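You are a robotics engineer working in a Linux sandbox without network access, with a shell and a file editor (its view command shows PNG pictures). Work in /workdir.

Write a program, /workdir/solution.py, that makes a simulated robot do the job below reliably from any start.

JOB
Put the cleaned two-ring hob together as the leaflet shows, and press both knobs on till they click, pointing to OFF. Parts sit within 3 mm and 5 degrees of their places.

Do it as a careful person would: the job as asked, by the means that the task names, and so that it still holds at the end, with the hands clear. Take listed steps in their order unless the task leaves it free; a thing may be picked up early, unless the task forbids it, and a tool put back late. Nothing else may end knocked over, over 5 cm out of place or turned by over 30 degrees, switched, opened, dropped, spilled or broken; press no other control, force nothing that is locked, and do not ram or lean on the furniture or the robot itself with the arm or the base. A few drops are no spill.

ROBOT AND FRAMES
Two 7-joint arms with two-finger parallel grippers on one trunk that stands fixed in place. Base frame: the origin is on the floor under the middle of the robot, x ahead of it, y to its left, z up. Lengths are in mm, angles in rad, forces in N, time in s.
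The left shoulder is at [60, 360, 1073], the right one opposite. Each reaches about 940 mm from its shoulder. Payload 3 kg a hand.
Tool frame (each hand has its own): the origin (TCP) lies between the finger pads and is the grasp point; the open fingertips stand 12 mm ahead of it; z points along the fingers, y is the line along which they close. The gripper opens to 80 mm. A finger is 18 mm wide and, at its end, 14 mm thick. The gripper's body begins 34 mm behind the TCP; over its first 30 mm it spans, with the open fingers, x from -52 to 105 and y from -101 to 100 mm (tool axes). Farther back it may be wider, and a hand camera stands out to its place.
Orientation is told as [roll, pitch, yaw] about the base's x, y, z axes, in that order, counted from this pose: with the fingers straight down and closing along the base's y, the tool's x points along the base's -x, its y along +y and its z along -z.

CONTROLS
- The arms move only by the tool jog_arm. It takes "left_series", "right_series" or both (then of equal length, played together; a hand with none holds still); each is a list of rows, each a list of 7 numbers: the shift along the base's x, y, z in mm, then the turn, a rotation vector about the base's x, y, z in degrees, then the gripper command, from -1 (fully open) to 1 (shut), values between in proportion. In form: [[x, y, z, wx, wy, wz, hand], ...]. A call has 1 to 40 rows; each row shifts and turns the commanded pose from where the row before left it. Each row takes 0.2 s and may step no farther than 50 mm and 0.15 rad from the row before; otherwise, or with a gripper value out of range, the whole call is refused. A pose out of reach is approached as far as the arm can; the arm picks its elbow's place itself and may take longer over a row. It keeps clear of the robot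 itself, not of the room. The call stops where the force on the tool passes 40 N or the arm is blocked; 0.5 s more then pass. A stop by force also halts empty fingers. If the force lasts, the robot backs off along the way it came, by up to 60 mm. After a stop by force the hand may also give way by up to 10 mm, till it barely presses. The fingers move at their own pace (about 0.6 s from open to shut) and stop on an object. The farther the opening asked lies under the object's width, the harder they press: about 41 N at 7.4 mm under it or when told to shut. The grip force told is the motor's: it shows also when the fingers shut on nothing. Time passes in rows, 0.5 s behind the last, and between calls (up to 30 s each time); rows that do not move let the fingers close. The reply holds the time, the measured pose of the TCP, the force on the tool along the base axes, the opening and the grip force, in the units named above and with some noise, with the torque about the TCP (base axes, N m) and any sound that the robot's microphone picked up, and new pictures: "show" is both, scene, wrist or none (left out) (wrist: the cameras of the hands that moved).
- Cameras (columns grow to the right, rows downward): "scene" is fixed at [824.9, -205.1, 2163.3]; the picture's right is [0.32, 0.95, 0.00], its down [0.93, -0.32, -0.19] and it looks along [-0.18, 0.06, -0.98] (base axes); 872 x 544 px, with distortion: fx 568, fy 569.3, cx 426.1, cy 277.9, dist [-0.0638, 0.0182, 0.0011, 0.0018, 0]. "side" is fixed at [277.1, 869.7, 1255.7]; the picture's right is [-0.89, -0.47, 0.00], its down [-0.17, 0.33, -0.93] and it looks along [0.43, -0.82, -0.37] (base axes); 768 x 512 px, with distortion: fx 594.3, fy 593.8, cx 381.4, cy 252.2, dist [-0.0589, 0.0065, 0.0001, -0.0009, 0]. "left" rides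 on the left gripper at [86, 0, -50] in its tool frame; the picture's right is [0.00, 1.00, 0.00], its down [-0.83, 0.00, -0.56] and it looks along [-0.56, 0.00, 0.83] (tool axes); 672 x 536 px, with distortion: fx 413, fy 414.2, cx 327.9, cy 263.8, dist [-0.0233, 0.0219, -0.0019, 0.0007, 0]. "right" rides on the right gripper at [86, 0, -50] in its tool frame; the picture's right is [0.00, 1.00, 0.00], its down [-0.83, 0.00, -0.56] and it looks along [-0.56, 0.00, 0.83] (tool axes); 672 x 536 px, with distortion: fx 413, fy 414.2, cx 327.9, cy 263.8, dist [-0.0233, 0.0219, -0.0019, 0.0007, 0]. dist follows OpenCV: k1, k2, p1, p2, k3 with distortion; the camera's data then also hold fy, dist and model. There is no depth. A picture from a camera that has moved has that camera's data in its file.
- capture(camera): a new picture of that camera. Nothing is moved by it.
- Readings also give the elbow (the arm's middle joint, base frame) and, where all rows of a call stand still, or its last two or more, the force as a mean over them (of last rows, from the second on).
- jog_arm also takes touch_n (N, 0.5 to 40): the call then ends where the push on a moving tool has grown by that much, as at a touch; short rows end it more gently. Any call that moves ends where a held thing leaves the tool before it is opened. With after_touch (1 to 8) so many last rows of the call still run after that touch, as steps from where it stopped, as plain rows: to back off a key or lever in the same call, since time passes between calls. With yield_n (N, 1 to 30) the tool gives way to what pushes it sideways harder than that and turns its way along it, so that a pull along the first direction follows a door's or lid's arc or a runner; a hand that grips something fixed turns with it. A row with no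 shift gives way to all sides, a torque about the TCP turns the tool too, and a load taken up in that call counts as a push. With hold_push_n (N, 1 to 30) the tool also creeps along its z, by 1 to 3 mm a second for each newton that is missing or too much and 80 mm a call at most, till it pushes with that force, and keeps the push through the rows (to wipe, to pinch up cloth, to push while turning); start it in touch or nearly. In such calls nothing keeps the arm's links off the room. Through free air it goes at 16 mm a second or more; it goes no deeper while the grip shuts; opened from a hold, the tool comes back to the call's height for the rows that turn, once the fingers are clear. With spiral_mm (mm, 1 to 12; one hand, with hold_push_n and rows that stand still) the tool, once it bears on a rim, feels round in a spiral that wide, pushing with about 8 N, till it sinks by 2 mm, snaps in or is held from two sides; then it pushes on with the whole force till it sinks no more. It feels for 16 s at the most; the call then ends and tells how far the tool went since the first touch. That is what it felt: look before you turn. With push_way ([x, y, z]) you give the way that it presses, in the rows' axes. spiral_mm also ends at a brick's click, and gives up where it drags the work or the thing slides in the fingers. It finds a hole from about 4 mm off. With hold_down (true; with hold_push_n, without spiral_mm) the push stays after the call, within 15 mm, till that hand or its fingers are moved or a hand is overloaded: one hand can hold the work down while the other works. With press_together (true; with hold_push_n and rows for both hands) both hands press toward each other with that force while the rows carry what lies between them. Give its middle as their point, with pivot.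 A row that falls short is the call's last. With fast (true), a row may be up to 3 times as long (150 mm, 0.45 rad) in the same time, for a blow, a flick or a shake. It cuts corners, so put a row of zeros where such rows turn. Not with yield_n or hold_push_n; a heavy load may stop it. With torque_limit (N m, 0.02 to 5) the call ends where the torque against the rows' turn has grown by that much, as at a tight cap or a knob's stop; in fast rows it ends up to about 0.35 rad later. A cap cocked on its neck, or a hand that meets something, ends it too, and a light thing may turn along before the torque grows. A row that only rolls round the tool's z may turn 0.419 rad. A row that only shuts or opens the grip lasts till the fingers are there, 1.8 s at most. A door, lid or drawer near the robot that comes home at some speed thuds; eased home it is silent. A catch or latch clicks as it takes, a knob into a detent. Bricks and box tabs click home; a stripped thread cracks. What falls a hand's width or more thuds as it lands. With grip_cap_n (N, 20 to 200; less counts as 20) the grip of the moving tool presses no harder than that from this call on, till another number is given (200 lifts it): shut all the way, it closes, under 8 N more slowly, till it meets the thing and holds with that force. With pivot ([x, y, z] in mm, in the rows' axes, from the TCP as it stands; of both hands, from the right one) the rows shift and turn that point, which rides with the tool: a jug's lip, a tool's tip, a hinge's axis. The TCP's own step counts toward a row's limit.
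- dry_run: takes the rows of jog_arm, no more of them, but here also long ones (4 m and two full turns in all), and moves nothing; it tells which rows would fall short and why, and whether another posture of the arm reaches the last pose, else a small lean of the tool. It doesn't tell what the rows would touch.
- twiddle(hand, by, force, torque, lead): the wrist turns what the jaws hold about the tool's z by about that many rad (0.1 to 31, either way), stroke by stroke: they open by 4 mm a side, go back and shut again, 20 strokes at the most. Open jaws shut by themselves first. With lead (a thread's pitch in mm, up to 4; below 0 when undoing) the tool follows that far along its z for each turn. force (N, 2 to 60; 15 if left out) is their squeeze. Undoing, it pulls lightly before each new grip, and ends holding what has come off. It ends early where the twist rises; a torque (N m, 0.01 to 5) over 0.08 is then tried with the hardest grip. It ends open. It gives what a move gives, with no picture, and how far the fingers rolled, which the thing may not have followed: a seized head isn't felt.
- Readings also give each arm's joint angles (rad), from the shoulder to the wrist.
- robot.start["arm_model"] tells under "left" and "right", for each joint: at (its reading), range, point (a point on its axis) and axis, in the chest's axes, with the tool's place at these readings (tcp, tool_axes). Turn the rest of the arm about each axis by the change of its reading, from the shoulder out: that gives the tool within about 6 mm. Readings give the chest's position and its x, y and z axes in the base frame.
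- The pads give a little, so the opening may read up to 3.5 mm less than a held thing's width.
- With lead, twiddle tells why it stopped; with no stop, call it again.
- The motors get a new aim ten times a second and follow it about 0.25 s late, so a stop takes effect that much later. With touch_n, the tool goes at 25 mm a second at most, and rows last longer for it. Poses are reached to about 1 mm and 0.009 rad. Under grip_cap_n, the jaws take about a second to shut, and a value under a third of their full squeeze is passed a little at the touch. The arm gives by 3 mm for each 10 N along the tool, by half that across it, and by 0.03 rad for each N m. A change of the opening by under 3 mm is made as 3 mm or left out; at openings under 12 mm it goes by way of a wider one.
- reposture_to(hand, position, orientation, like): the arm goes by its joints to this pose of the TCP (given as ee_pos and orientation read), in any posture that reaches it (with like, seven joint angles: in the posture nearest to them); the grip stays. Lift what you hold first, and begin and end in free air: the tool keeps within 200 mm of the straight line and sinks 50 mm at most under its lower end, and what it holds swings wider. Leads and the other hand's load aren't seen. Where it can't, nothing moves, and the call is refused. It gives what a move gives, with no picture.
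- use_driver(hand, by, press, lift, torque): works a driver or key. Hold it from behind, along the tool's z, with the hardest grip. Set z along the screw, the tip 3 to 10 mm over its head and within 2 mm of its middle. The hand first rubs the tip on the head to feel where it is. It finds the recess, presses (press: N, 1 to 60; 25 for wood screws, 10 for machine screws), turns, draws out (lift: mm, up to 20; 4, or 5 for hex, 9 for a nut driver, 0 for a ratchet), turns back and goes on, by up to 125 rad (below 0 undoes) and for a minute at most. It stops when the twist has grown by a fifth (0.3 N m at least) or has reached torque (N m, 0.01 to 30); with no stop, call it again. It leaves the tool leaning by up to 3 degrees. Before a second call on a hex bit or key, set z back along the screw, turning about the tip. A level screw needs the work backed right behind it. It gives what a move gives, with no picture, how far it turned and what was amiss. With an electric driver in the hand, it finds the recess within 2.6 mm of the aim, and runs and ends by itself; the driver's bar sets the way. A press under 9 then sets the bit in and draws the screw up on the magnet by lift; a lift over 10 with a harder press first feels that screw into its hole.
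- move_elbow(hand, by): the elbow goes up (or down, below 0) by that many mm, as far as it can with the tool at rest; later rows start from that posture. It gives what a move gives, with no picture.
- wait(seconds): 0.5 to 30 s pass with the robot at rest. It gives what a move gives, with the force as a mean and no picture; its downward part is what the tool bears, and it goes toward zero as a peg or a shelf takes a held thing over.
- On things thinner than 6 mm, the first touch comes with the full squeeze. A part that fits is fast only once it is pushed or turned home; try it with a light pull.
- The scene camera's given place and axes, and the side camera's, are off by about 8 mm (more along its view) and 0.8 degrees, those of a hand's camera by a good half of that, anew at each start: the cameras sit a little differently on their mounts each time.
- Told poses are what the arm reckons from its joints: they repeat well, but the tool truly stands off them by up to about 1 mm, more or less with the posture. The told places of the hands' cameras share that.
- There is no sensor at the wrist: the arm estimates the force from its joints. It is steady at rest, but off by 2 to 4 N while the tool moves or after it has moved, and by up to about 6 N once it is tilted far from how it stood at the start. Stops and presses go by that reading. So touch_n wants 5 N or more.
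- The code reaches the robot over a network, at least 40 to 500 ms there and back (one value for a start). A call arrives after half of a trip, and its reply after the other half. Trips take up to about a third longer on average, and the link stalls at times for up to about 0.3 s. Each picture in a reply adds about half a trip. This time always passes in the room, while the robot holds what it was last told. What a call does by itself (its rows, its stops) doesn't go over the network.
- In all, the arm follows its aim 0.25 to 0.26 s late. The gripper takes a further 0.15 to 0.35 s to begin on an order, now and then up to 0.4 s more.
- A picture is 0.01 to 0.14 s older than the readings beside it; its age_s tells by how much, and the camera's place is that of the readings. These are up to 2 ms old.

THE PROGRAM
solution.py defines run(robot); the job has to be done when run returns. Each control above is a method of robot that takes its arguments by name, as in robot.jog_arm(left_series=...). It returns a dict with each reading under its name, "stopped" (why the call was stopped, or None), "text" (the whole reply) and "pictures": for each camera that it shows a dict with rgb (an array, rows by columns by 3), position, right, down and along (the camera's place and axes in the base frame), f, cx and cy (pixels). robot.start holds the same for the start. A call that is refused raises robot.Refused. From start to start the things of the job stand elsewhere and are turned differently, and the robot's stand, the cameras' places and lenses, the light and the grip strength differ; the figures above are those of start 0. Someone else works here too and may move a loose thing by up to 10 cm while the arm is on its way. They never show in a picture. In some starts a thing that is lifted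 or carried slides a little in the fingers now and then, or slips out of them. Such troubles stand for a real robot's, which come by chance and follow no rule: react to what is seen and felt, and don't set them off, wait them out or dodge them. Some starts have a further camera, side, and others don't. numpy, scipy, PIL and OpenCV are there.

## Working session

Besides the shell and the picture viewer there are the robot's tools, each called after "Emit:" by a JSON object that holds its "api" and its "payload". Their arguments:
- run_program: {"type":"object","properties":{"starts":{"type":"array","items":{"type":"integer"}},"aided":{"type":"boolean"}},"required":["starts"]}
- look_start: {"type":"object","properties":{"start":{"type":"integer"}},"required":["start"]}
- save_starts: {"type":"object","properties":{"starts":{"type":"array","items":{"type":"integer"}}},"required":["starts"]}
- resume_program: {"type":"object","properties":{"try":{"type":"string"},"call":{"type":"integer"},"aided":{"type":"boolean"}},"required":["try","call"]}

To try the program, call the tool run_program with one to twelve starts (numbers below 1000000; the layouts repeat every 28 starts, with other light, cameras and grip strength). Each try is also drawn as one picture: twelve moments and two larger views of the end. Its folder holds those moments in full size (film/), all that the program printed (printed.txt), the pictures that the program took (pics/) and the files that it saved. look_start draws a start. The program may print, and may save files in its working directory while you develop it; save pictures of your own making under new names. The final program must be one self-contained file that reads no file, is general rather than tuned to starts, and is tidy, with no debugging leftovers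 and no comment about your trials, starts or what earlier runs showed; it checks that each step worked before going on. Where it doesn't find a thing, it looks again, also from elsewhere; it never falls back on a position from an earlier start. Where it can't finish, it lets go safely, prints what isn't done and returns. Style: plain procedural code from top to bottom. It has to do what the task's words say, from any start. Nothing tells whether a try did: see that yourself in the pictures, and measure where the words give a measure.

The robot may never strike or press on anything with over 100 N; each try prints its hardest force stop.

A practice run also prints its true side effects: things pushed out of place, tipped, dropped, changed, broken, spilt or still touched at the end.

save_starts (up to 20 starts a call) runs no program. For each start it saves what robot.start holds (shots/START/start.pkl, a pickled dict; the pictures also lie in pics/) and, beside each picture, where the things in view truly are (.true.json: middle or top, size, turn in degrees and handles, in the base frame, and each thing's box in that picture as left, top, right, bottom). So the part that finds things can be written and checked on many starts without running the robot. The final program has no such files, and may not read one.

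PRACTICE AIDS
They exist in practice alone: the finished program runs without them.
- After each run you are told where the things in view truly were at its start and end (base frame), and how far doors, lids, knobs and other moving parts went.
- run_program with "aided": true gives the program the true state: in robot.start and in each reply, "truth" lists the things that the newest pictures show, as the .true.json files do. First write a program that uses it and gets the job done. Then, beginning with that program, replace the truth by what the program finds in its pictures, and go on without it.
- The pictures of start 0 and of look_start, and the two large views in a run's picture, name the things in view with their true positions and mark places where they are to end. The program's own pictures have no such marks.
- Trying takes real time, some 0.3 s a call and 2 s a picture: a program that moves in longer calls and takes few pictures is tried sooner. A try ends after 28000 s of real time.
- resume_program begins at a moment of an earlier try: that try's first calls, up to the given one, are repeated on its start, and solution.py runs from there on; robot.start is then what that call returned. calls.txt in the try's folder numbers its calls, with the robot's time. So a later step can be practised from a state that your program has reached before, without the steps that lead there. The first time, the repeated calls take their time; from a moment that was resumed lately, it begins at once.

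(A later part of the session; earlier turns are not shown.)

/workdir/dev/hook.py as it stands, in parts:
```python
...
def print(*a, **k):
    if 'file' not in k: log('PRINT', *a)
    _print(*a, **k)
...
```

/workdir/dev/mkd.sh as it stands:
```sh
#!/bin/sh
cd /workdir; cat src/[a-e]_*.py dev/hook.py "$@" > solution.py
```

Emit:
{"api": "run_program", "payload": {"starts": [1013,1014,1015,1016,1017,1018,1019,1020,1021,1022,1023,1024]}}

```text
start 1013: the program ran to its end; ended at 614 s after 294 calls; force stops 0; side effects: none; picture: runs/024_start1013/film.png
truly, at the start (base frame, mm): large drip pan middle [842.0, 303.0, 832.0], turned -92.0 degrees; large burner head middle [549.0, -626.0, 837.0], turned 14.0 degrees; large flame ring middle [688.0, 460.0, 832.0], turned -92.0 degrees; large burner cap middle [783.0, 456.0, 830.0], turned -92.0 degrees; large pan support middle [645.0, 307.0, 861.0], turned -92.0 degrees; small drip pan middle [831.0, -455.0, 832.0], turned -90.0 degrees; small burner head middle [590.0, 488.0, 836.0], turned 57.0 degrees; small flame ring middle [650.0, -787.0, 829.0], turned -165.0 degrees; small burner cap middle [715.0, -710.0, 829.0], turned 17.0 degrees; small pan support middle [644.0, -450.0, 856.0], turned -90.0 degrees; wok ring middle [866.0, -721.0, 834.0], turned 26.0 degrees; two-ring hob knob middle [913.0, 523.0, 837.0], turned -158.0 degrees; two-ring hob knob middle [705.0, -605.0, 837.0], turned 139.0 degrees; two-ring hob middle [701.0, -90.0, 875.0], turned -90.0 degrees; drying mat middle [744.0, 373.0, 821.0], turned -92.0 degrees; leaflet middle [898.0, -80.0, 1090.0], turned -90.0 degrees
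truly, at the end (base frame, mm): large drip pan middle [730.0, 50.0, 907.0], turned -153.0 degrees; large burner head middle [724.0, 51.0, 917.0], turned -90.0 degrees; large flame ring middle [729.0, 50.0, 931.0], turned -137.0 degrees; large burner cap middle [729.0, 49.0, 942.0], turned -93.0 degrees; large pan support middle [730.0, 50.0, 936.0], turned -180.0 degrees; small drip pan middle [729.0, -215.0, 907.0], turned -74.0 degrees; small burner head middle [724.0, -215.0, 917.0], turned -90.0 degrees; small flame ring middle [730.0, -215.0, 931.0], turned -165.0 degrees; small burner cap middle [730.0, -215.0, 942.0], turned 91.0 degrees; small pan support middle [730.0, -215.0, 931.0], turned -90.0 degrees; wok ring middle [730.0, 51.0, 976.0], turned 114.0 degrees; two-ring hob knob middle [601.0, -40.0, 915.0], turned -90.0 degrees; two-ring hob knob middle [601.0, -120.0, 915.0], turned -90.0 degrees; drying mat middle [744.0, 373.0, 821.0], turned -92.0 degrees; drying mat middle [750.0, -534.0, 821.0], turned -90.0 degrees
truly, parts that move: top left dish cupboard drawer slides from 0 (shut) to 308 (open) mm: 0 at the start, 0 to 0 on the way, 0 at the end; top right dish cupboard drawer slides from 0 (shut) to 308 (open) mm: 0 at the start, 0 to 0 on the way, 0 at the end; left dish cupboard door turns from 0 (shut) to 108 (open) degrees: 0 at the start, 0 to 0 on the way, 0 at the end; right dish cupboard door turns from 0 (shut) to 108 (open) degrees: 0 at the start, 0 to 0 on the way, 0 at the end
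The hob is put together.

start 1014: the program ran to its end; ended at 800 s after 311 calls; force stops 0; side effects: none; picture: runs/024_start1014/film.png
truly, at the start (base frame, mm): large drip pan middle [854.0, 315.0, 832.0], turned -90.0 degrees; large burner head middle [578.0, -578.0, 836.0], turned -95.0 degrees; large flame ring middle [695.0, 466.0, 832.0], turned -90.0 degrees; large burner cap middle [777.0, 519.0, 830.0], turned -25.0 degrees; large pan support middle [657.0, 311.0, 861.0], turned -90.0 degrees; small drip pan middle [831.0, -455.0, 832.0], turned -90.0 degrees; small burner head middle [591.0, 461.0, 836.0], turned 136.0 degrees; small flame ring middle [725.0, -642.0, 832.0], turned -156.0 degrees; small burner cap middle [637.0, -775.0, 827.0], turned -126.0 degrees; small pan support middle [644.0, -450.0, 856.0], turned -90.0 degrees; wok ring middle [859.0, -643.0, 835.0], turned 156.0 degrees; two-ring hob knob middle [918.0, 504.0, 837.0], turned 9.0 degrees; two-ring hob knob middle [656.0, -694.0, 837.0], turned -116.0 degrees; two-ring hob middle [701.0, -90.0, 875.0], turned -90.0 degrees; drying mat middle [754.0, 381.0, 821.0], turned -90.0 degrees; leaflet middle [898.0, -80.0, 1090.0], turned -90.0 degrees
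truly, at the end (base frame, mm): large drip pan middle [729.0, 50.0, 907.0], turned -121.0 degrees; large burner head middle [724.0, 50.0, 917.0], turned -90.0 degrees; large flame ring middle [729.0, 50.0, 931.0], turned -135.0 degrees; large burner cap middle [729.0, 49.0, 942.0], turned -25.0 degrees; large pan support middle [730.0, 50.0, 936.0], turned 180.0 degrees; small drip pan middle [729.0, -215.0, 907.0], turned -45.0 degrees; small burner head middle [725.0, -215.0, 917.0], turned -90.0 degrees; small flame ring middle [729.0, -215.0, 931.0], turned -156.0 degrees; small burner cap middle [729.0, -214.0, 942.0], turned -126.0 degrees; small pan support middle [730.0, -214.0, 931.0], turned 0.0 degrees; wok ring middle [729.0, 51.0, 976.0], turned 156.0 degrees; two-ring hob knob middle [601.0, -40.0, 915.0], turned -90.0 degrees; two-ring hob knob middle [601.0, -120.0, 915.0], turned -90.0 degrees; drying mat middle [754.0, 381.0, 821.0], turned -90.0 degrees; drying mat middle [751.0, -535.0, 821.0], turned -90.0 degrees
truly, parts that move: top left dish cupboard drawer slides from 0 (shut) to 308 (open) mm: 0 at the start, 0 to 0 on the way, 0 at the end; top right dish cupboard drawer slides from 0 (shut) to 308 (open) mm: 0 at the start, 0 to 0 on the way, 0 at the end; left dish cupboard door turns from 0 (shut) to 108 (open) degrees: 0 at the start, 0 to 0 on the way, 0 at the end; right dish cupboard door turns from 0 (shut) to 108 (open) degrees: 0 at the start, 0 to 0 on the way, 0 at the end
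The hob is put together.

start 1015: the program ran to its end; ended at 631 s after 311 calls; force stops 0; side effects: none; picture: runs/024_start1015/film.png
truly, at the start (base frame, mm): large drip pan middle [845.0, 300.0, 832.0], turned -91.0 degrees; large burner head middle [584.0, -629.0, 836.0], turned 21.0 degrees; large flame ring middle [692.0, 440.0, 832.0], turned -162.0 degrees; large burner cap middle [796.0, 472.0, 830.0], turned -34.0 degrees; large pan support middle [647.0, 299.0, 861.0], turned -91.0 degrees; small drip pan middle [846.0, -507.0, 832.0], turned -93.0 degrees; small burner head middle [601.0, 514.0, 836.0], turned 75.0 degrees; small flame ring middle [730.0, -778.0, 829.0], turned 135.0 degrees; small burner cap middle [569.0, -737.0, 829.0], turned 77.0 degrees; small pan support middle [639.0, -478.0, 856.0], turned -88.0 degrees; wok ring middle [870.0, -710.0, 835.0], turned -96.0 degrees; two-ring hob knob middle [892.0, 453.0, 837.0], turned -146.0 degrees; two-ring hob knob middle [698.0, -613.0, 837.0], turned 38.0 degrees; drying mat middle [745.0, 367.0, 821.0], turned -91.0 degrees; two-ring hob middle [701.0, -90.0, 875.0], turned -90.0 degrees; leaflet middle [898.0, -80.0, 1090.0], turned -90.0 degrees
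truly, at the end (base frame, mm): large drip pan middle [730.0, 50.0, 907.0], turned -151.0 degrees; large burner head middle [725.0, 50.0, 917.0], turned -90.0 degrees; large flame ring middle [729.0, 50.0, 931.0], turned -108.0 degrees; large burner cap middle [730.0, 50.0, 942.0], turned -34.0 degrees; large pan support middle [729.0, 50.0, 936.0], turned -90.0 degrees; small drip pan middle [730.0, -215.0, 907.0], turned -64.0 degrees; small burner head middle [724.0, -215.0, 917.0], turned -90.0 degrees; small flame ring middle [729.0, -214.0, 931.0], turned 135.0 degrees; small burner cap middle [729.0, -214.0, 942.0], turned 78.0 degrees; small pan support middle [729.0, -216.0, 931.0], turned -90.0 degrees; wok ring middle [730.0, 51.0, 976.0], turned -81.0 degrees; two-ring hob knob middle [601.0, -40.0, 915.0], turned -90.0 degrees; two-ring hob knob middle [601.0, -120.0, 915.0], turned -90.0 degrees; drying mat middle [745.0, 367.0, 821.0], turned -91.0 degrees; drying mat middle [747.0, -559.0, 821.0], turned -88.0 degrees
truly, parts that move: top right dish cupboard drawer slides from 0 (shut) to 308 (open) mm: 0 at the start, 0 to 0 on the way, 0 at the end; top left dish cupboard drawer slides from 0 (shut) to 308 (open) mm: 0 at the start, 0 to 0 on the way, 0 at the end; left dish cupboard door turns from 0 (shut) to 108 (open) degrees: 0 at the start, 0 to 0 on the way, 0 at the end; right dish cupboard door turns from 0 (shut) to 108 (open) degrees: 0 at the start, 0 to 0 on the way, 0 at the end
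small burner cap: the small burner cap has slipped out of the hand
The hob is put together.

start 1016: the program ran to its end; ended at 667 s after 344 calls; force stops 0; side effects: twin knob0 is still touched; picture: runs/024_start1016/film.png
truly, at the start (base frame, mm): large drip pan middle [852.0, 302.0, 832.0], turned -91.0 degrees; large burner head middle [574.0, -613.0, 836.0], turned 95.0 degrees; large flame ring middle [694.0, 454.0, 832.0], turned -91.0 degrees; large burner cap middle [843.0, 501.0, 830.0], turned 76.0 degrees; large pan support middle [655.0, 299.0, 861.0], turned -91.0 degrees; small drip pan middle [814.0, -446.0, 832.0], turned 90.0 degrees; small burner head middle [600.0, 447.0, 836.0], turned -51.0 degrees; small flame ring middle [894.0, -599.0, 832.0], turned 170.0 degrees; small burner cap middle [598.0, -698.0, 830.0], turned 2.0 degrees; small pan support middle [644.0, -450.0, 856.0], turned -90.0 degrees; wok ring middle [851.0, -725.0, 834.0], turned 85.0 degrees; two-ring hob knob middle [929.0, 521.0, 837.0], turned 17.0 degrees; two-ring hob knob middle [711.0, -746.0, 834.0], turned 47.0 degrees; two-ring hob middle [701.0, -90.0, 875.0], turned -90.0 degrees; leaflet middle [898.0, -80.0, 1090.0], turned -90.0 degrees; drying mat middle [752.0, 368.0, 821.0], turned -91.0 degrees
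truly, at the end (base frame, mm): large drip pan middle [730.0, 49.0, 907.0], turned -152.0 degrees; large burner head middle [725.0, 50.0, 917.0], turned -91.0 degrees; large flame ring middle [730.0, 50.0, 931.0], turned -62.0 degrees; large burner cap middle [729.0, 50.0, 942.0], turned 76.0 degrees; large pan support middle [729.0, 50.0, 936.0], turned -90.0 degrees; small drip pan middle [729.0, -215.0, 907.0], turned 90.0 degrees; small burner head middle [725.0, -215.0, 917.0], turned -90.0 degrees; small flame ring middle [730.0, -216.0, 931.0], turned 170.0 degrees; small burner cap middle [730.0, -215.0, 942.0], turned 2.0 degrees; small pan support middle [729.0, -216.0, 931.0], turned -90.0 degrees; wok ring middle [730.0, 50.0, 976.0], turned 100.0 degrees; two-ring hob knob middle [614.0, -103.0, 942.0], turned 18.0 degrees; two-ring hob knob middle [711.0, -746.0, 834.0], turned 47.0 degrees; two-ring hob middle [701.0, -90.0, 875.0], turned -90.0 degrees; leaflet middle [898.0, -80.0, 1090.0], turned -90.0 degrees; top left dish cupboard drawer middle [671.0, -15.0, 647.0], slid to 0.0 (shut 0.0, open 308.0)
truly, parts that move: top left dish cupboard drawer slides from 0 (shut) to 308 (open) mm: 0 at the start, 0 to 0 on the way, 0 at the end; top right dish cupboard drawer slides from 0 (shut) to 308 (open) mm: 0 at the start, 0 to 0 on the way, 0 at the end; left dish cupboard door turns from 0 (shut) to 108 (open) degrees: 0 at the start, 0 to 0 on the way, 0 at the end
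large flame ring: the large flame ring has slipped out of the hand
left knob: there was no room to grip the left knob
left knob: there was no room to grip the left knob
left knob: there was no room to grip the left knob
left knob: the left hand did not get where it was to go (None)
left knob: the left hand did not get where it was to go (None)
left knob: the left hand did not get where it was to go (None)
left knob: the left hand did not get where it was to go (None)
left knob: the left hand did not get where it was to go (None)
left knob: the left hand did not get where it was to go (None)
left knob: the left hand did not get where it was to go (None)
left knob: the left hand did not get where it was to go (None)
left knob: the left hand did not get where it was to go (None)
Stopped: the left knob could not be put in its place
Could not clear the hands: the left hand did not get where it was to go (None)
Not done: left knob, right knob

start 1017: the program ran to its end; ended at 783 s after 304 calls; force stops 0; side effects: none; picture: runs/024_start1017/film.png
truly, at the start (base frame, mm): large drip pan middle [851.0, 255.0, 832.0], turned -90.0 degrees; large burner head middle [565.0, -628.0, 836.0], turned -168.0 degrees; large flame ring middle [909.0, 389.0, 832.0], turned 90.0 degrees; large burner cap middle [786.0, 405.0, 830.0], turned -90.0 degrees; large pan support middle [654.0, 250.0, 861.0], turned -90.0 degrees; small drip pan middle [831.0, -505.0, 832.0], turned -90.0 degrees; small burner head middle [613.0, 415.0, 836.0], turned -72.0 degrees; small flame ring middle [688.0, -619.0, 832.0], turned 95.0 degrees; small burner cap middle [636.0, -742.0, 830.0], turned -55.0 degrees; small pan support middle [644.0, -500.0, 856.0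], turned -90.0 degrees; wok ring middle [881.0, -690.0, 835.0], turned 91.0 degrees; two-ring hob knob middle [921.0, 478.0, 837.0], turned 160.0 degrees; two-ring hob knob middle [654.0, -827.0, 834.0], turned 2.0 degrees; drying mat middle [750.0, 320.0, 821.0], turned -90.0 degrees; two-ring hob middle [701.0, -140.0, 875.0], turned -90.0 degrees; leaflet middle [898.0, -130.0, 1090.0], turned -90.0 degrees
truly, at the end (base frame, mm): large drip pan middle [729.0, -1.0, 907.0], turned -150.0 degrees; large burner head middle [724.0, 0.0, 917.0], turned -91.0 degrees; large flame ring middle [730.0, 0.0, 931.0], turned 90.0 degrees; large burner cap middle [729.0, 0.0, 942.0], turned -90.0 degrees; large pan support middle [729.0, -1.0, 936.0], turned 180.0 degrees; small drip pan middle [730.0, -265.0, 907.0], turned -45.0 degrees; small burner head middle [725.0, -265.0, 917.0], turned -90.0 degrees; small flame ring middle [729.0, -265.0, 931.0], turned -25.0 degrees; small burner cap middle [729.0, -265.0, 942.0], turned -55.0 degrees; small pan support middle [730.0, -266.0, 931.0], turned -90.0 degrees; wok ring middle [729.0, 0.0, 976.0], turned 91.0 degrees; two-ring hob knob middle [601.0, -90.0, 915.0], turned -90.0 degrees; two-ring hob knob middle [601.0, -170.0, 915.0], turned -90.0 degrees; drying mat middle [751.0, 320.0, 821.0], turned -90.0 degrees; drying mat middle [750.0, -585.0, 821.0], turned -90.0 degrees; two-ring hob middle [701.0, -140.0, 875.0], turned -90.0 degrees
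truly, parts that move: top left dish cupboard drawer slides from 0 (shut) to 308 (open) mm: 0 at the start, 0 to 0 on the way, 0 at the end; top right dish cupboard drawer slides from 0 (shut) to 308 (open) mm: 0 at the start, 0 to 0 on the way, 0 at the end; right dish cupboard door turns from 0 (shut) to 108 (open) degrees: 0 at the start, 0 to 0 on the way, 0 at the end
The hob is put together.

start 1018: the program ran to its end; ended at 793 s after 306 calls; force stops 0; side effects: none; picture: runs/024_start1018/film.png
truly, at the start (base frame, mm): large drip pan middle [851.0, 205.0, 832.0], turned -90.0 degrees; large burner head middle [599.0, -705.0, 836.0], turned -51.0 degrees; large flame ring middle [685.0, 408.0, 832.0], turned -85.0 degrees; large burner cap middle [775.0, 408.0, 830.0], turned 13.0 degrees; large pan support middle [654.0, 200.0, 861.0], turned -90.0 degrees; small drip pan middle [834.0, -564.0, 832.0], turned -91.0 degrees; small burner head middle [601.0, 389.0, 836.0], turned 92.0 degrees; small flame ring middle [742.0, -683.0, 832.0], turned 2.0 degrees; small burner cap middle [743.0, -849.0, 827.0], turned -61.0 degrees; small pan support middle [647.0, -557.0, 856.0], turned -91.0 degrees; wok ring middle [863.0, -725.0, 835.0], turned -1.0 degrees; two-ring hob knob middle [923.0, 428.0, 837.0], turned 170.0 degrees; two-ring hob knob middle [613.0, -858.0, 834.0], turned -159.0 degrees; two-ring hob middle [701.0, -190.0, 875.0], turned -90.0 degrees; drying mat middle [750.0, 270.0, 821.0], turned -90.0 degrees; leaflet middle [898.0, -180.0, 1090.0], turned -90.0 degrees
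truly, at the end (base frame, mm): large drip pan middle [729.0, -51.0, 907.0], turned -150.0 degrees; large burner head middle [724.0, -50.0, 917.0], turned -92.0 degrees; large flame ring middle [729.0, -50.0, 931.0], turned -40.0 degrees; large burner cap middle [729.0, -51.0, 942.0], turned 13.0 degrees; large pan support middle [729.0, -49.0, 936.0], turned -90.0 degrees; small drip pan middle [729.0, -315.0, 907.0], turned -46.0 degrees; small burner head middle [724.0, -316.0, 917.0], turned -92.0 degrees; small flame ring middle [730.0, -316.0, 931.0], turned 0.0 degrees; small burner cap middle [729.0, -316.0, 942.0], turned -31.0 degrees; small pan support middle [729.0, -316.0, 931.0], turned 180.0 degrees; wok ring middle [730.0, -49.0, 976.0], turned -76.0 degrees; two-ring hob knob middle [601.0, -140.0, 915.0], turned -90.0 degrees; two-ring hob knob middle [601.0, -220.0, 915.0], turned -90.0 degrees; two-ring hob middle [701.0, -190.0, 875.0], turned -90.0 degrees; drying mat middle [751.0, 270.0, 821.0], turned -90.0 degrees; drying mat middle [752.0, -643.0, 821.0], turned -91.0 degrees
truly, parts that move: top left dish cupboard drawer slides from 0 (shut) to 308 (open) mm: 0 at the start, 0 to 0 on the way, 0 at the end; top right dish cupboard drawer slides from 0 (shut) to 308 (open) mm: 0 at the start, 0 to 0 on the way, 0 at the end; right dish cupboard door turns from 0 (shut) to 108 (open) degrees: 0 at the start, 0 to 0 on the way, 0 at the end
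small flame ring: the small flame ring does not go down into its place
The hob is put together.

start 1019: the program ran to its end; ended at 627 s after 280 calls; force stops 0; side effects: none; picture: runs/024_start1019/film.png
truly, at the start (base frame, mm): large drip pan middle [851.0, 305.0, 832.0], turned -90.0 degrees; large burner head middle [597.0, -598.0, 836.0], turned -50.0 degrees; large flame ring middle [691.0, 455.0, 832.0], turned -90.0 degrees; large burner cap middle [786.0, 455.0, 830.0], turned -90.0 degrees; large pan support middle [654.0, 300.0, 861.0], turned -90.0 degrees; small drip pan middle [831.0, -455.0, 832.0], turned -90.0 degrees; small burner head middle [593.0, 481.0, 836.0], turned 7.0 degrees; small flame ring middle [751.0, -594.0, 832.0], turned 118.0 degrees; small burner cap middle [660.0, -750.0, 827.0], turned 63.0 degrees; small pan support middle [644.0, -450.0, 856.0], turned -90.0 degrees; wok ring middle [873.0, -665.0, 835.0], turned 91.0 degrees; two-ring hob knob middle [702.0, 519.0, 837.0], turned 97.0 degrees; two-ring hob knob middle [582.0, -748.0, 834.0], turned 121.0 degrees; two-ring hob middle [701.0, -90.0, 875.0], turned -90.0 degrees; leaflet middle [898.0, -80.0, 1090.0], turned -90.0 degrees; drying mat middle [750.0, 370.0, 821.0], turned -90.0 degrees
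truly, at the end (base frame, mm): large drip pan middle [729.0, 49.0, 907.0], turned -149.0 degrees; large burner head middle [725.0, 50.0, 917.0], turned -90.0 degrees; large flame ring middle [730.0, 50.0, 931.0], turned -150.0 degrees; large burner cap middle [729.0, 50.0, 942.0], turned -90.0 degrees; large pan support middle [729.0, 50.0, 936.0], turned -90.0 degrees; small drip pan middle [730.0, -216.0, 907.0], turned -74.0 degrees; small burner head middle [724.0, -215.0, 917.0], turned -90.0 degrees; small flame ring middle [729.0, -216.0, 931.0], turned 118.0 degrees; small burner cap middle [730.0, -216.0, 942.0], turned 63.0 degrees; small pan support middle [730.0, -216.0, 931.0], turned -90.0 degrees; wok ring middle [731.0, 49.0, 976.0], turned 180.0 degrees; two-ring hob knob middle [601.0, -40.0, 915.0], turned -90.0 degrees; two-ring hob knob middle [601.0, -120.0, 915.0], turned -90.0 degrees; drying mat middle [750.0, 370.0, 821.0], turned -90.0 degrees; drying mat middle [750.0, -535.0, 821.0], turned -90.0 degrees
truly, parts that move: top left dish cupboard drawer slides from 0 (shut) to 308 (open) mm: 0 at the start, 0 to 0 on the way, 0 at the end; top right dish cupboard drawer slides from 0 (shut) to 308 (open) mm: 0 at the start, 0 to 0 on the way, 0 at the end; left dish cupboard door turns from 0 (shut) to 108 (open) degrees: 0 at the start, 0 to 0 on the way, 0 at the end; right dish cupboard door turns from 0 (shut) to 108 (open) degrees: 0 at the start, 0 to 0 on the way, 0 at the end
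The hob is put together.

start 1020: the program ran to its end; ended at 753 s after 321 calls; force stops 0; side effects: none; picture: runs/024_start1020/film.png
truly, at the start (base frame, mm): large drip pan middle [851.0, 305.0, 832.0], turned -90.0 degrees; large burner head middle [654.0, -660.0, 836.0], turned -110.0 degrees; large flame ring middle [695.0, 508.0, 832.0], turned -156.0 degrees; large burner cap middle [846.0, 500.0, 830.0], turned 89.0 degrees; large pan support middle [654.0, 300.0, 861.0], turned -90.0 degrees; small drip pan middle [831.0, -455.0, 832.0], turned -90.0 degrees; small burner head middle [597.0, 447.0, 836.0], turned -50.0 degrees; small flame ring middle [729.0, -573.0, 832.0], turned -60.0 degrees; small burner cap middle [660.0, -778.0, 827.0], turned 58.0 degrees; small pan support middle [644.0, -450.0, 856.0], turned -90.0 degrees; wok ring middle [869.0, -620.0, 835.0], turned -83.0 degrees; two-ring hob knob middle [917.0, 428.0, 837.0], turned -74.0 degrees; two-ring hob knob middle [737.0, -771.0, 834.0], turned -96.0 degrees; two-ring hob middle [701.0, -90.0, 875.0], turned -90.0 degrees; drying mat middle [750.0, 370.0, 821.0], turned -90.0 degrees; leaflet middle [898.0, -80.0, 1090.0], turned -90.0 degrees
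truly, at the end (base frame, mm): large drip pan middle [729.0, 49.0, 907.0], turned -150.0 degrees; large burner head middle [725.0, 50.0, 917.0], turned -91.0 degrees; large flame ring middle [730.0, 50.0, 931.0], turned -157.0 degrees; large burner cap middle [729.0, 50.0, 942.0], turned 89.0 degrees; large pan support middle [730.0, 50.0, 936.0], turned 180.0 degrees; small drip pan middle [729.0, -215.0, 907.0], turned -45.0 degrees; small burner head middle [725.0, -215.0, 917.0], turned -89.0 degrees; small flame ring middle [729.0, -215.0, 931.0], turned -45.0 degrees; small burner cap middle [729.0, -215.0, 942.0], turned 58.0 degrees; small pan support middle [729.0, -215.0, 931.0], turned -90.0 degrees; wok ring middle [730.0, 50.0, 976.0], turned -9.0 degrees; two-ring hob knob middle [601.0, -40.0, 915.0], turned -90.0 degrees; two-ring hob knob middle [601.0, -120.0, 915.0], turned -90.0 degrees; drying mat middle [751.0, 369.0, 821.0], turned -90.0 degrees; drying mat middle [750.0, -535.0, 821.0], turned -90.0 degrees
truly, parts that move: top left dish cupboard drawer slides from 0 (shut) to 308 (open) mm: 0 at the start, 0 to 0 on the way, 0 at the end; top right dish cupboard drawer slides from 0 (shut) to 308 (open) mm: 0 at the start, 0 to 0 on the way, 0 at the end; left dish cupboard door turns from 0 (shut) to 108 (open) degrees: 0 at the start, 0 to 0 on the way, 0 at the end; right dish cupboard door turns from 0 (shut) to 108 (open) degrees: 0 at the start, 0 to 0 on the way, 0 at the end
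wok ring: the fingers did not close on the wok ring
wok ring: the wok ring has slipped out of the hand
The hob is put together.

start 1021: the program ran to its end; ended at 621 s after 279 calls; force stops 0; side effects: none; picture: runs/024_start1021/film.png
truly, at the start (base frame, mm): large drip pan middle [851.0, 305.0, 832.0], turned -90.0 degrees; large burner head middle [613.0, -787.0, 833.0], turned 7.0 degrees; large flame ring middle [691.0, 455.0, 832.0], turned -90.0 degrees; large burner cap middle [786.0, 455.0, 830.0], turned -90.0 degrees; large pan support middle [654.0, 300.0, 861.0], turned -90.0 degrees; small drip pan middle [831.0, -455.0, 832.0], turned -90.0 degrees; small burner head middle [562.0, 493.0, 836.0], turned -180.0 degrees; small flame ring middle [705.0, -615.0, 832.0], turned 81.0 degrees; small burner cap middle [723.0, -695.0, 830.0], turned -49.0 degrees; small pan support middle [644.0, -450.0, 856.0], turned -90.0 degrees; wok ring middle [849.0, -704.0, 835.0], turned 11.0 degrees; two-ring hob knob middle [618.0, 479.0, 837.0], turned -179.0 degrees; two-ring hob knob middle [572.0, -706.0, 837.0], turned -160.0 degrees; two-ring hob middle [701.0, -90.0, 875.0], turned -90.0 degrees; leaflet middle [898.0, -80.0, 1090.0], turned -90.0 degrees; drying mat middle [750.0, 370.0, 821.0], turned -90.0 degrees
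truly, at the end (base frame, mm): large drip pan middle [730.0, 50.0, 907.0], turned -135.0 degrees; large burner head middle [724.0, 50.0, 917.0], turned -89.0 degrees; large flame ring middle [730.0, 50.0, 931.0], turned -60.0 degrees; large burner cap middle [730.0, 50.0, 942.0], turned -90.0 degrees; large pan support middle [730.0, 50.0, 936.0], turned -90.0 degrees; small drip pan middle [729.0, -215.0, 907.0], turned -74.0 degrees; small burner head middle [725.0, -216.0, 917.0], turned -90.0 degrees; small flame ring middle [729.0, -216.0, 931.0], turned 47.0 degrees; small burner cap middle [730.0, -215.0, 942.0], turned -50.0 degrees; small pan support middle [729.0, -214.0, 931.0], turned -90.0 degrees; wok ring middle [730.0, 50.0, 976.0], turned 14.0 degrees; two-ring hob knob middle [601.0, -40.0, 915.0], turned -90.0 degrees; two-ring hob knob middle [601.0, -120.0, 915.0], turned -90.0 degrees; drying mat middle [750.0, 370.0, 821.0], turned -90.0 degrees; drying mat middle [750.0, -535.0, 821.0], turned -90.0 degrees
truly, parts that move: top left dish cupboard drawer slides from 0 (shut) to 308 (open) mm: 0 at the start, 0 to 0 on the way, 0 at the end; top right dish cupboard drawer slides from 0 (shut) to 308 (open) mm: 0 at the start, 0 to 0 on the way, 0 at the end; right dish cupboard door turns from 0 (shut) to 108 (open) degrees: 0 at the start, 0 to 0 on the way, 0 at the end; left dish cupboard door turns from 0 (shut) to 108 (open) degrees: 0 at the start, 0 to 0 on the way, 0 at the end
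The hob is put together.

start 1022: the program ran to its end; ended at 583 s after 274 calls; force stops 0; side effects: none; picture: runs/024_start1022/film.png
truly, at the start (base frame, mm): large drip pan middle [851.0, 305.0, 832.0], turned -90.0 degrees; large burner head middle [757.0, -764.0, 833.0], turned 172.0 degrees; large flame ring middle [691.0, 455.0, 832.0], turned -90.0 degrees; large burner cap middle [797.0, 443.0, 830.0], turned 171.0 degrees; large pan support middle [654.0, 300.0, 861.0], turned -90.0 degrees; small drip pan middle [831.0, -455.0, 832.0], turned -90.0 degrees; small burner head middle [597.0, 447.0, 836.0], turned -50.0 degrees; small flame ring middle [649.0, -691.0, 832.0], turned 179.0 degrees; small burner cap middle [563.0, -614.0, 830.0], turned -126.0 degrees; small pan support middle [644.0, -450.0, 856.0], turned -90.0 degrees; wok ring middle [848.0, -629.0, 835.0], turned -89.0 degrees; two-ring hob knob middle [841.0, 529.0, 837.0], turned 58.0 degrees; two-ring hob knob middle [563.0, -702.0, 837.0], turned 121.0 degrees; two-ring hob middle [701.0, -90.0, 875.0], turned -90.0 degrees; leaflet middle [898.0, -80.0, 1090.0], turned -90.0 degrees; drying mat middle [750.0, 370.0, 821.0], turned -90.0 degrees
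truly, at the end (base frame, mm): large drip pan middle [731.0, 50.0, 907.0], turned -150.0 degrees; large burner head middle [725.0, 50.0, 917.0], turned -90.0 degrees; large flame ring middle [729.0, 50.0, 931.0], turned -60.0 degrees; large burner cap middle [729.0, 50.0, 942.0], turned 171.0 degrees; large pan support middle [729.0, 49.0, 936.0], turned 180.0 degrees; small drip pan middle [729.0, -215.0, 907.0], turned -46.0 degrees; small burner head middle [724.0, -214.0, 917.0], turned -90.0 degrees; small flame ring middle [730.0, -214.0, 931.0], turned 179.0 degrees; small burner cap middle [730.0, -214.0, 942.0], turned -141.0 degrees; small pan support middle [729.0, -215.0, 931.0], turned -90.0 degrees; wok ring middle [729.0, 49.0, 976.0], turned -14.0 degrees; two-ring hob knob middle [601.0, -40.0, 915.0], turned -90.0 degrees; two-ring hob knob middle [601.0, -120.0, 915.0], turned -90.0 degrees; drying mat middle [750.0, 370.0, 821.0], turned -90.0 degrees; drying mat middle [750.0, -535.0, 821.0], turned -90.0 degrees
truly, parts that move: top left dish cupboard drawer slides from 0 (shut) to 308 (open) mm: 0 at the start, 0 to 0 on the way, 0 at the end; top right dish cupboard drawer slides from 0 (shut) to 308 (open) mm: 0 at the start, 0 to 0 on the way, 0 at the end; left dish cupboard door turns from 0 (shut) to 108 (open) degrees: 0 at the start, 0 to 0 on the way, 0 at the end
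The hob is put together.

start 1023: the program ran to its end; ended at 673 s after 292 calls; force stops 0; side effects: none; picture: runs/024_start1023/film.png
truly, at the start (base frame, mm): large drip pan middle [848.0, 312.0, 832.0], turned -91.0 degrees; large burner head middle [594.0, -608.0, 836.0], turned -51.0 degrees; large flame ring middle [685.0, 502.0, 832.0], turned -136.0 degrees; large burner cap middle [782.0, 522.0, 830.0], turned 117.0 degrees; large pan support middle [634.0, 296.0, 861.0], turned 177.0 degrees; small drip pan middle [829.0, -468.0, 832.0], turned -91.0 degrees; small burner head middle [572.0, 520.0, 836.0], turned -75.0 degrees; small flame ring middle [849.0, -580.0, 832.0], turned 99.0 degrees; small burner cap middle [703.0, -747.0, 827.0], turned 1.0 degrees; small pan support middle [642.0, -460.0, 856.0], turned -91.0 degrees; wok ring middle [855.0, -693.0, 835.0], turned -6.0 degrees; two-ring hob knob middle [831.0, 434.0, 837.0], turned 1.0 degrees; two-ring hob knob middle [745.0, -577.0, 837.0], turned 123.0 degrees; two-ring hob middle [701.0, -90.0, 875.0], turned -90.0 degrees; leaflet middle [898.0, -80.0, 1090.0], turned -90.0 degrees; drying mat middle [748.0, 379.0, 821.0], turned -91.0 degrees
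truly, at the end (base frame, mm): large drip pan middle [729.0, 50.0, 907.0], turned -137.0 degrees; large burner head middle [725.0, 50.0, 917.0], turned -91.0 degrees; large flame ring middle [730.0, 50.0, 931.0], turned -136.0 degrees; large burner cap middle [729.0, 50.0, 942.0], turned 117.0 degrees; large pan support middle [730.0, 50.0, 936.0], turned 90.0 degrees; small drip pan middle [730.0, -216.0, 907.0], turned -75.0 degrees; small burner head middle [725.0, -215.0, 917.0], turned -90.0 degrees; small flame ring middle [729.0, -216.0, 931.0], turned 129.0 degrees; small burner cap middle [730.0, -216.0, 942.0], turned 7.0 degrees; small pan support middle [730.0, -215.0, 931.0], turned 180.0 degrees; wok ring middle [730.0, 50.0, 976.0], turned 14.0 degrees; two-ring hob knob middle [601.0, -40.0, 915.0], turned -90.0 degrees; two-ring hob knob middle [601.0, -120.0, 915.0], turned -90.0 degrees; drying mat middle [749.0, 379.0, 821.0], turned -91.0 degrees; drying mat middle [747.0, -547.0, 821.0], turned -91.0 degrees
truly, parts that move: top left dish cupboard drawer slides from 0 (shut) to 308 (open) mm: 0 at the start, 0 to 0 on the way, 0 at the end; top right dish cupboard drawer slides from 0 (shut) to 308 (open) mm: 0 at the start, 0 to 0 on the way, 0 at the end; left dish cupboard door turns from 0 (shut) to 108 (open) degrees: 0 at the start, 0 to 0 on the way, 0 at the end
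small burner cap: the small burner cap has slipped out of the hand
The hob is put together.

start 1024: the program ran to its end; ended at 684 s after 306 calls; force stops 0; side effects: none; picture: runs/024_start1024/film.png
truly, at the start (base frame, mm): large drip pan middle [851.0, 305.0, 832.0], turned -90.0 degrees; large burner head middle [674.0, -805.0, 833.0], turned 157.0 degrees; large flame ring middle [670.0, 487.0, 832.0], turned 61.0 degrees; large burner cap middle [782.0, 497.0, 830.0], turned 8.0 degrees; large pan support middle [654.0, 300.0, 861.0], turned -90.0 degrees; small drip pan middle [827.0, -481.0, 832.0], turned 25.0 degrees; small burner head middle [580.0, 489.0, 836.0], turned -38.0 degrees; small flame ring middle [640.0, -596.0, 832.0], turned 59.0 degrees; small burner cap middle [580.0, -736.0, 827.0], turned -5.0 degrees; small pan support middle [644.0, -450.0, 856.0], turned -90.0 degrees; wok ring middle [861.0, -687.0, 835.0], turned 124.0 degrees; two-ring hob knob middle [869.0, 503.0, 837.0], turned 11.0 degrees; two-ring hob knob middle [568.0, -576.0, 837.0], turned 8.0 degrees; leaflet middle [898.0, -80.0, 1090.0], turned -90.0 degrees; two-ring hob middle [701.0, -90.0, 875.0], turned -90.0 degrees; drying mat middle [750.0, 370.0, 821.0], turned -90.0 degrees
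truly, at the end (base frame, mm): large drip pan middle [729.0, 51.0, 907.0], turned -150.0 degrees; large burner head middle [724.0, 50.0, 917.0], turned -90.0 degrees; large flame ring middle [729.0, 50.0, 931.0], turned 62.0 degrees; large burner cap middle [730.0, 49.0, 942.0], turned 9.0 degrees; large pan support middle [729.0, 50.0, 936.0], turned -90.0 degrees; small drip pan middle [729.0, -215.0, 907.0], turned 86.0 degrees; small burner head middle [724.0, -216.0, 917.0], turned -89.0 degrees; small flame ring middle [729.0, -217.0, 931.0], turned -16.0 degrees; small burner cap middle [730.0, -216.0, 942.0], turned -5.0 degrees; small pan support middle [730.0, -215.0, 931.0], turned -90.0 degrees; wok ring middle [729.0, 50.0, 976.0], turned 123.0 degrees; two-ring hob knob middle [601.0, -40.0, 915.0], turned -90.0 degrees; two-ring hob knob middle [601.0, -120.0, 915.0], turned -90.0 degrees; drying mat middle [750.0, 370.0, 821.0], turned -90.0 degrees; drying mat middle [751.0, -535.0, 821.0], turned -90.0 degrees
truly, parts that move: top left dish cupboard drawer slides from 0 (shut) to 308 (open) mm: 0 at the start, 0 to 0 on the way, 0 at the end; top right dish cupboard drawer slides from 0 (shut) to 308 (open) mm: 0 at the start, 0 to 0 on the way, 0 at the end; right dish cupboard door turns from 0 (shut) to 108 (open) degrees: 0 at the start, 0 to 0 on the way, 0 at the end; left dish cupboard door turns from 0 (shut) to 108 (open) degrees: 0 at the start, 0 to 0 on the way, 0 at the end
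The hob is put together.
```

View /workdir/runs/024_start1016/film.png

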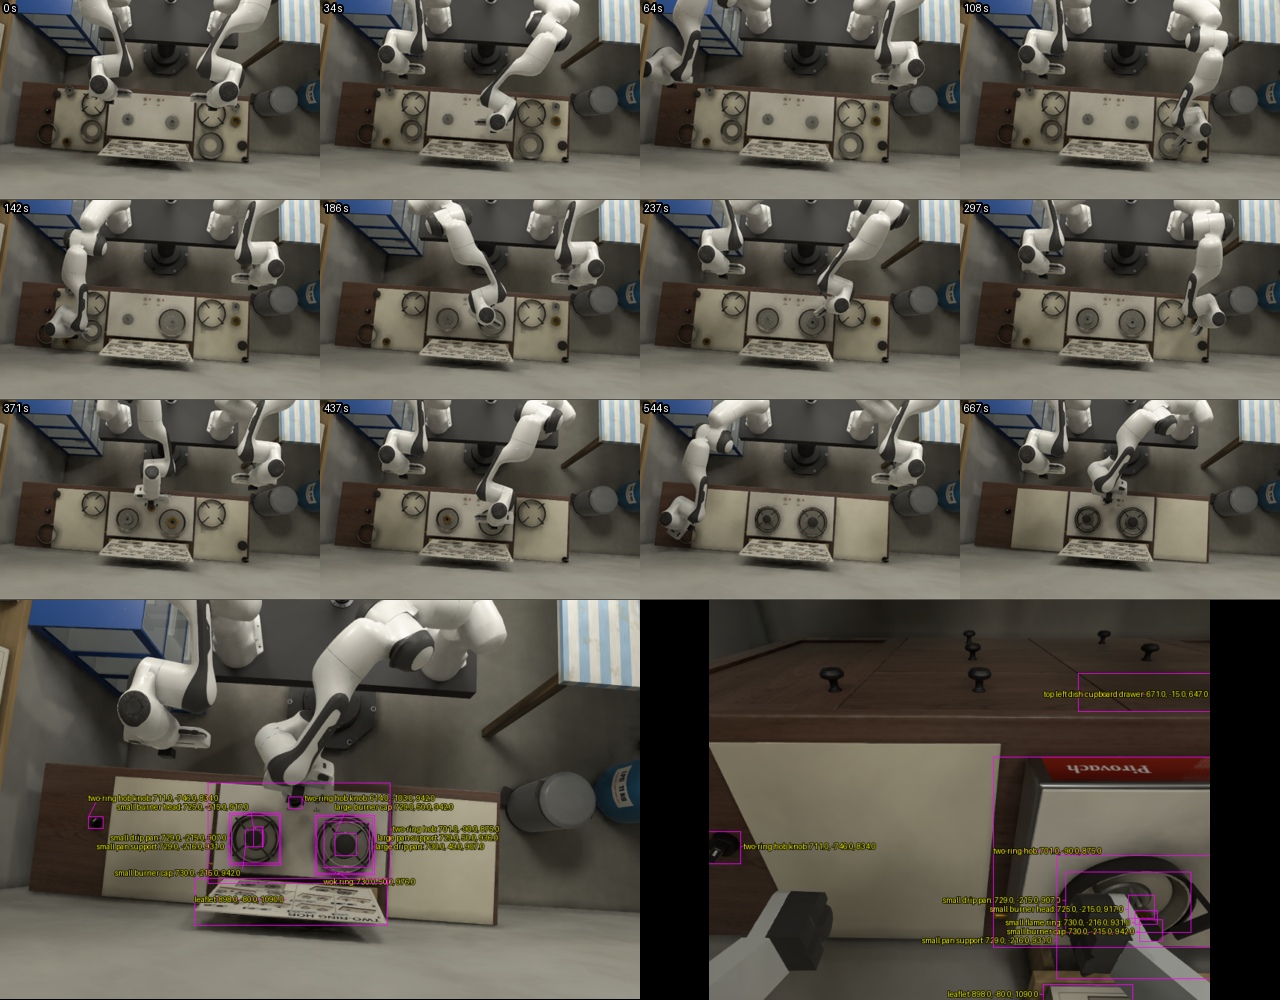

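```bash
cd /workdir; tail -100 runs/024_start1016/calls.txt | tr '\n' ';' | cut -c1-2500; ls runs/024_start1016/pics | tail -24
```

```text
245 513.9 s capture;246 515.3 s jog_arm;247 518.0 s jog_arm;248 519.6 s jog_arm;249 521.0 s jog_arm;250 521.1 s capture;251 526.6 s jog_arm;252 526.7 s capture;253 528.1 s jog_arm;254 531.8 s jog_arm;255 533.3 s jog_arm;256 534.9 s jog_arm;257 535.9 s jog_arm;258 537.9 s jog_arm;259 538.0 s capture;260 544.3 s jog_arm;261 544.4 s capture;262 545.6 s jog_arm;263 548.4 s jog_arm;264 550.0 s jog_arm;265 551.3 s jog_arm;266 551.4 s capture;267 560.4 s jog_arm;268 561.7 s jog_arm;269 561.8 s capture;270 563.0 s jog_arm;271 565.7 s jog_arm;272 567.2 s jog_arm;273 568.8 s jog_arm;274 569.6 s jog_arm;275 572.4 s jog_arm;276 572.5 s capture;277 577.2 s jog_arm;278 580.4 s jog_arm;279 580.5 s capture;280 584.7 s jog_arm;281 584.8 s capture;282 586.2 s jog_arm;283 588.6 s jog_arm;284 588.7 s capture;285 590.6 s jog_arm;286 591.6 s jog_arm;287 595.2 s jog_arm;288 595.2 s capture;289 599.5 s jog_arm;290 599.6 s capture;291 601.0 s jog_arm;292 603.4 s jog_arm;293 603.5 s capture;294 605.3 s jog_arm;295 606.3 s jog_arm;296 609.9 s jog_arm;297 610.0 s capture;298 614.2 s jog_arm;299 614.3 s capture;300 615.8 s jog_arm;301 618.1 s jog_arm;302 618.2 s capture;303 619.8 s jog_arm;304 622.6 s jog_arm;305 624.1 s jog_arm;306 625.5 s jog_arm;307 625.6 s capture;308 635.1 s jog_arm;309 635.9 s jog_arm;310 636.6 s jog_arm;311 637.8 s jog_arm;312 637.9 s capture;313 639.4 s jog_arm;314 640.2 s jog_arm;315 641.4 s jog_arm;316 641.4 s capture;317 643.2 s jog_arm;318 644.0 s jog_arm;319 645.1 s jog_arm;320 645.2 s capture;321 646.7 s jog_arm;322 647.4 s jog_arm;323 648.6 s jog_arm;324 648.7 s capture;325 650.1 s jog_arm;326 650.9 s jog_arm;327 652.1 s jog_arm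;328 652.1 s capture;329 653.6 s jog_arm;330 654.4 s jog_arm;331 655.6 s jog_arm;332 655.6 s capture;333 657.1 s jog_arm;334 657.9 s jog_arm;335 659.0 s jog_arm;336 659.1 s capture;337 660.6 s jog_arm;338 661.3 s jog_arm;339 662.5 s jog_arm;340 662.6 s capture;341 664.1 s jog_arm;342 664.8 s jog_arm;343 666.1 s jog_arm;344 666.9 s jog_arm;
337_left.json
337_left.png
339_left.json
339_left.png
342_left.json
342_left.png
347_left.json
347_left.png
352_left.json
352_left.png
356_left.json
356_left.png
361_left.json
361_left.png
365_left.json
365_left.png
369_left.json
369_left.png
373_left.json
373_left.png
377_left.json
377_left.png
381_left.json
381_left.png
```

```bash
cd /workdir; sh dev/mkd.sh
```

```text
(no output)
```

Emit:
{"api": "run_program", "payload": {"starts": [1016], "aided": true}}

```text
start 1016: the program ran to its end; ended at 747 s after 354 calls; force stops 0; side effects: none; picture: runs/025_start1016/film.png
truly, at the start (base frame, mm): large drip pan middle [852.0, 302.0, 832.0], turned -91.0 degrees; large burner head middle [574.0, -613.0, 836.0], turned 95.0 degrees; large flame ring middle [694.0, 454.0, 832.0], turned -91.0 degrees; large burner cap middle [843.0, 501.0, 830.0], turned 76.0 degrees; large pan support middle [655.0, 299.0, 861.0], turned -91.0 degrees; small drip pan middle [814.0, -446.0, 832.0], turned 90.0 degrees; small burner head middle [600.0, 447.0, 836.0], turned -51.0 degrees; small flame ring middle [894.0, -599.0, 832.0], turned 170.0 degrees; small burner cap middle [598.0, -698.0, 830.0], turned 2.0 degrees; small pan support middle [644.0, -450.0, 856.0], turned -90.0 degrees; wok ring middle [851.0, -725.0, 834.0], turned 85.0 degrees; two-ring hob knob middle [929.0, 521.0, 837.0],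 turned 17.0 degrees; two-ring hob knob middle [711.0, -746.0, 834.0], turned 47.0 degrees; two-ring hob middle [701.0, -90.0, 875.0], turned -90.0 degrees; leaflet middle [898.0, -80.0, 1090.0], turned -90.0 degrees; drying mat middle [752.0, 368.0, 821.0], turned -91.0 degrees
truly, at the end (base frame, mm): large drip pan middle [730.0, 49.0, 907.0], turned -151.0 degrees; large burner head middle [724.0, 50.0, 917.0], turned -90.0 degrees; large flame ring middle [729.0, 50.0, 931.0], turned -60.0 degrees; large burner cap middle [730.0, 50.0, 942.0], turned 76.0 degrees; large pan support middle [729.0, 50.0, 936.0], turned -90.0 degrees; small drip pan middle [730.0, -215.0, 907.0], turned 90.0 degrees; small burner head middle [725.0, -215.0, 917.0], turned -90.0 degrees; small flame ring middle [729.0, -215.0, 931.0], turned 170.0 degrees; small burner cap middle [729.0, -214.0, 942.0], turned 2.0 degrees; small pan support middle [729.0, -215.0, 931.0], turned 0.0 degrees; wok ring middle [729.0, 51.0, 976.0], turned 85.0 degrees; two-ring hob knob middle [601.0, -40.0, 915.0], turned -90.0 degrees; two-ring hob knob middle [601.0, -120.0, 915.0], turned -90.0 degrees; drying mat middle [752.0, 368.0, 821.0], turned -91.0 degrees; drying mat middle [750.0, -535.0, 821.0], turned -90.0 degrees
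truly, parts that move: top left dish cupboard drawer slides from 0 (shut) to 308 (open) mm: 0 at the start, 0 to 0 on the way, 0 at the end; top right dish cupboard drawer slides from 0 (shut) to 308 (open) mm: 0 at the start, 0 to 0 on the way, 0 at the end; left dish cupboard door turns from 0 (shut) to 108 (open) degrees: 0 at the start, 0 to 0 on the way, 0 at the end
large burner head: there was no room to grip the large burner head
left knob: there was no room to grip the left knob
left knob: there was no room to grip the left knob
left knob: there was no room to grip the left knob
The hob is put together.
```

```bash
cd /workdir; awk '/^== left knob/,/^== right knob/' runs/025_start1016/log.txt | cut -c1-520 | head -50
```

```text
== left knob call 275 t 584.7 cpu 75
   pick plan None
   pick plan None
PRINT left knob: there was no room to grip the left knob
  find_again left knob (934.2,520.9,820.9 y104.6 t2.7)
   look v76 q0.84 (929.7,521.6,823.2 y107.9 t0.8) moved [-1.3  0.4  1.3]  ERR [0.7 0.4 0.5] dyaw 1 ttilt 0
  found (929.7,521.6,823.2 y107.9 t0.8) pics 75 76 cpu 1
   pick plan ('left', '(925.9,521.1,841.5 y2.6 t33.2)', 35, 'set down', 'reach 702')
   look v77 q0.77 (929.9,521.7,822.5 y108.1 t2.0) moved [ 0.2  0.1 -0.6]  ERR [ 1.4  0.6 -0.2] dyaw 1 ttilt 0
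   pick plan None
   pick plan None
PRINT left knob: there was no room to grip the left knob
  find_again left knob (929.9,521.7,822.5 y108.1 t2.0)
   look v79 q0.82 (929.8,521.6,823.5 y107.6 t1.1) moved [-1.9 -0.   1.8]  ERR [0.7 0.3 0.8] dyaw 1 ttilt 0
  found (929.8,521.6,823.5 y107.6 t1.1) pics 78 79 cpu 1
   pick plan ('left', '(925.8,521.1,841.8 y2.3 t33.5)', 35, 'set down', 'reach 702')
   look v80 q0.75 (930.2,521.1,822.5 y108.0 t1.6) moved [ 0.4 -0.5 -1. ]  ERR [ 1.6  0.1 -0.1] dyaw 1 ttilt 0
   pick plan None
   pick plan None
PRINT left knob: there was no room to grip the left knob
  find_again left knob (930.2,521.1,822.5 y108.0 t1.6)
   look v82 q0.86 (929.9,521.5,823.5 y107.4 t0.7) moved [-2.5  0.6  2.6]  ERR [0.9 0.3 0.9] dyaw 0 ttilt 0
  found (929.9,521.5,823.5 y107.4 t0.7) pics 81 82 cpu 1
   pick plan ('left', '(926.1,521.6,841.9 y0.1 t33.3)', 35, 'set down', 'reach 707')
   look v83 q0.74 (929.7,521.8,822.5 y122.1 t3.1) moved [-0.2  0.3 -1.1]  ERR [ 1.5  0.6 -0.2] dyaw 15 ttilt 0
   pick plan ('left', '(926.3,521.3,841.1 y1.8 t36.1)', 35, 'set down', 'reach 699')
      #303 l {'touch_n': 8} [926.  520.9 841.1] F [-1.6, -1.5, 1.0] gap 56.7  []
   hold v84 q0.69 gap 35.5 (929.5,521.4,848.9 y121.1 t1.8) change [-0.1  0.4  1.7] [-3.4  3.8 -0.8]  ERR [-0.9 -0.5  0.2] dyaw 14 ttilt 0
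   put plan: set down (593.9,-260.2,898.1 y120.0 t0.2) hand (591.3,-260.3,915.1 y0.2 t34.0)
   hold v85 q0.58 gap 35.5 (592.1,-261.1,911.8 y120.3 t1.1) change [ 1.3  1.6 -0. ] [ 0.7 -0.8  0.1]  ERR [-2.6 -0.1  0.1] dyaw 14 ttilt 2
   put plan: set down (593.9,-260.2,898.3 y120.0 t1.1) hand (593.3,-260.5,915.4 y0.2 t34.0)
      #311 l {'touch_n': 6} [ 593.5 -261.6  916.3] F [-1.3, -2.1, 0.7] gap 35.5 stopped in row 7 (left hand): the force on the tool changed by as much as was asked; the commanded pose now li []
   lowered to (593.3,-260.5,915.4 y0.2 t34.0) miss [ 0.2 -1.1  0.9] reach 668
      #316 reposture_to {'hand': 'left', 'position': [560.0, 420, 1130], 'orientation': [0, 0, 0], 'like': [0, 0.3, 0, 2, 0, 1.2, 0]} None
   pick plan ('right', '(594.6,-261.3,925.3 y120.3 t0.9)', 12, 'seat', 'reach 463')
   look v86 q0.82 (597.2,-261.4,898.6 y107.5 t0.6) moved [ 3.1 -0.2 -0.7]  ERR [ 0.3 -0.3  0.9] dyaw 1 ttilt 0
   pick plan ('right', '(596.9,-261.3,924.6 y107.5 t6.6)', 12, 'seat', 'reach 437')
   look v87 q0.81 (597.2,-261.2,898.2 y105.7 t0.5) moved [-0.   0.2 -0.3]  ERR [ 0.1 -0.1  0.6] dyaw -0 ttilt 0
   pick plan ('right', '(596.6,-261.2,924.2 y105.7 t7.3)', 12, 'seat', 'reach 435')
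      #322 r {'touch_n': 8} [ 596.7 -260.8  925.3] F [-0.3, -0.4, 3.3] gap 34.2 stopped in row 11 (right hand): the force on the tool changed by as much as was asked; the commanded pose now  []
   hold v88 q0.75 gap 11.3 (599.7,-261.5,923.3 y105.9 t5.7) change [-0.9  0.5  0.3] [1.5 0.3 0. ]  ERR [ 0.2 -0.6  0.6] dyaw -0 ttilt 6
   hold v89 q0.83 gap 11.3 (601.5,-41.6,922.6 y0.3 t0.9) change [ 0.3 -0.1 -0.2] [-0.2 -0.7  0. ]  ERR [ 0.3 -0.6 -0.1] dyaw 0 ttilt 1
      #329 r {'touch_n': 6} [601.7 -40.7 927.6] F [0.6, 0.2, 3.4] gap 11.3 stopped in row 10 (right hand): the force on the tool changed by as much as was asked; the commanded pose now  []
   lowered to (601.8,-40.9,925.9 y-0.0 t1.4) miss [-0.1  0.2  1.7] reach 548
      #330 r {'hold_push_n': 24} [601.7 -39.9 926.4] F [-6.4, -3.0, 22.9] gap 11.3  ['heard: snap']
      SHORT #332 right goal (602.0,-39.5,951.4 y0.0 t1.0) now (601.5,-40.9,939.9 y0.0 t1.6) q [0.6, 0.396, -0.07, 1.874, 0.014, 0.892, 0.525] elbow [226.8, -252.8, 1332.9] reach 551 ["right joints allow a turn about the tool's z of: [2.094, -4.712]"]
   look v90 q0.91 (601.0,-40.0,900.5 y-0.1 t0.3) moved [ 0.1 -0.1 -0. ]  ERR [-0.  -0.1 -0.2] dyaw -0 ttilt 0
   seat True (0.1,1.0,0.5 y-0.1 t0.3)
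== right knob call 335 t 706.1 cpu 84
```

```bash
cd /workdir; cat > solution.py <<'EOF'
def run(robot):
    print(robot.start["text"])
    print({k:[(j.get('range')) for j in v['joints']] if isinstance(v,dict) and 'joints' in v else v for k,v in robot.start.get("arm_model",{}).items()})
EOF
```

```text
(no output)
```

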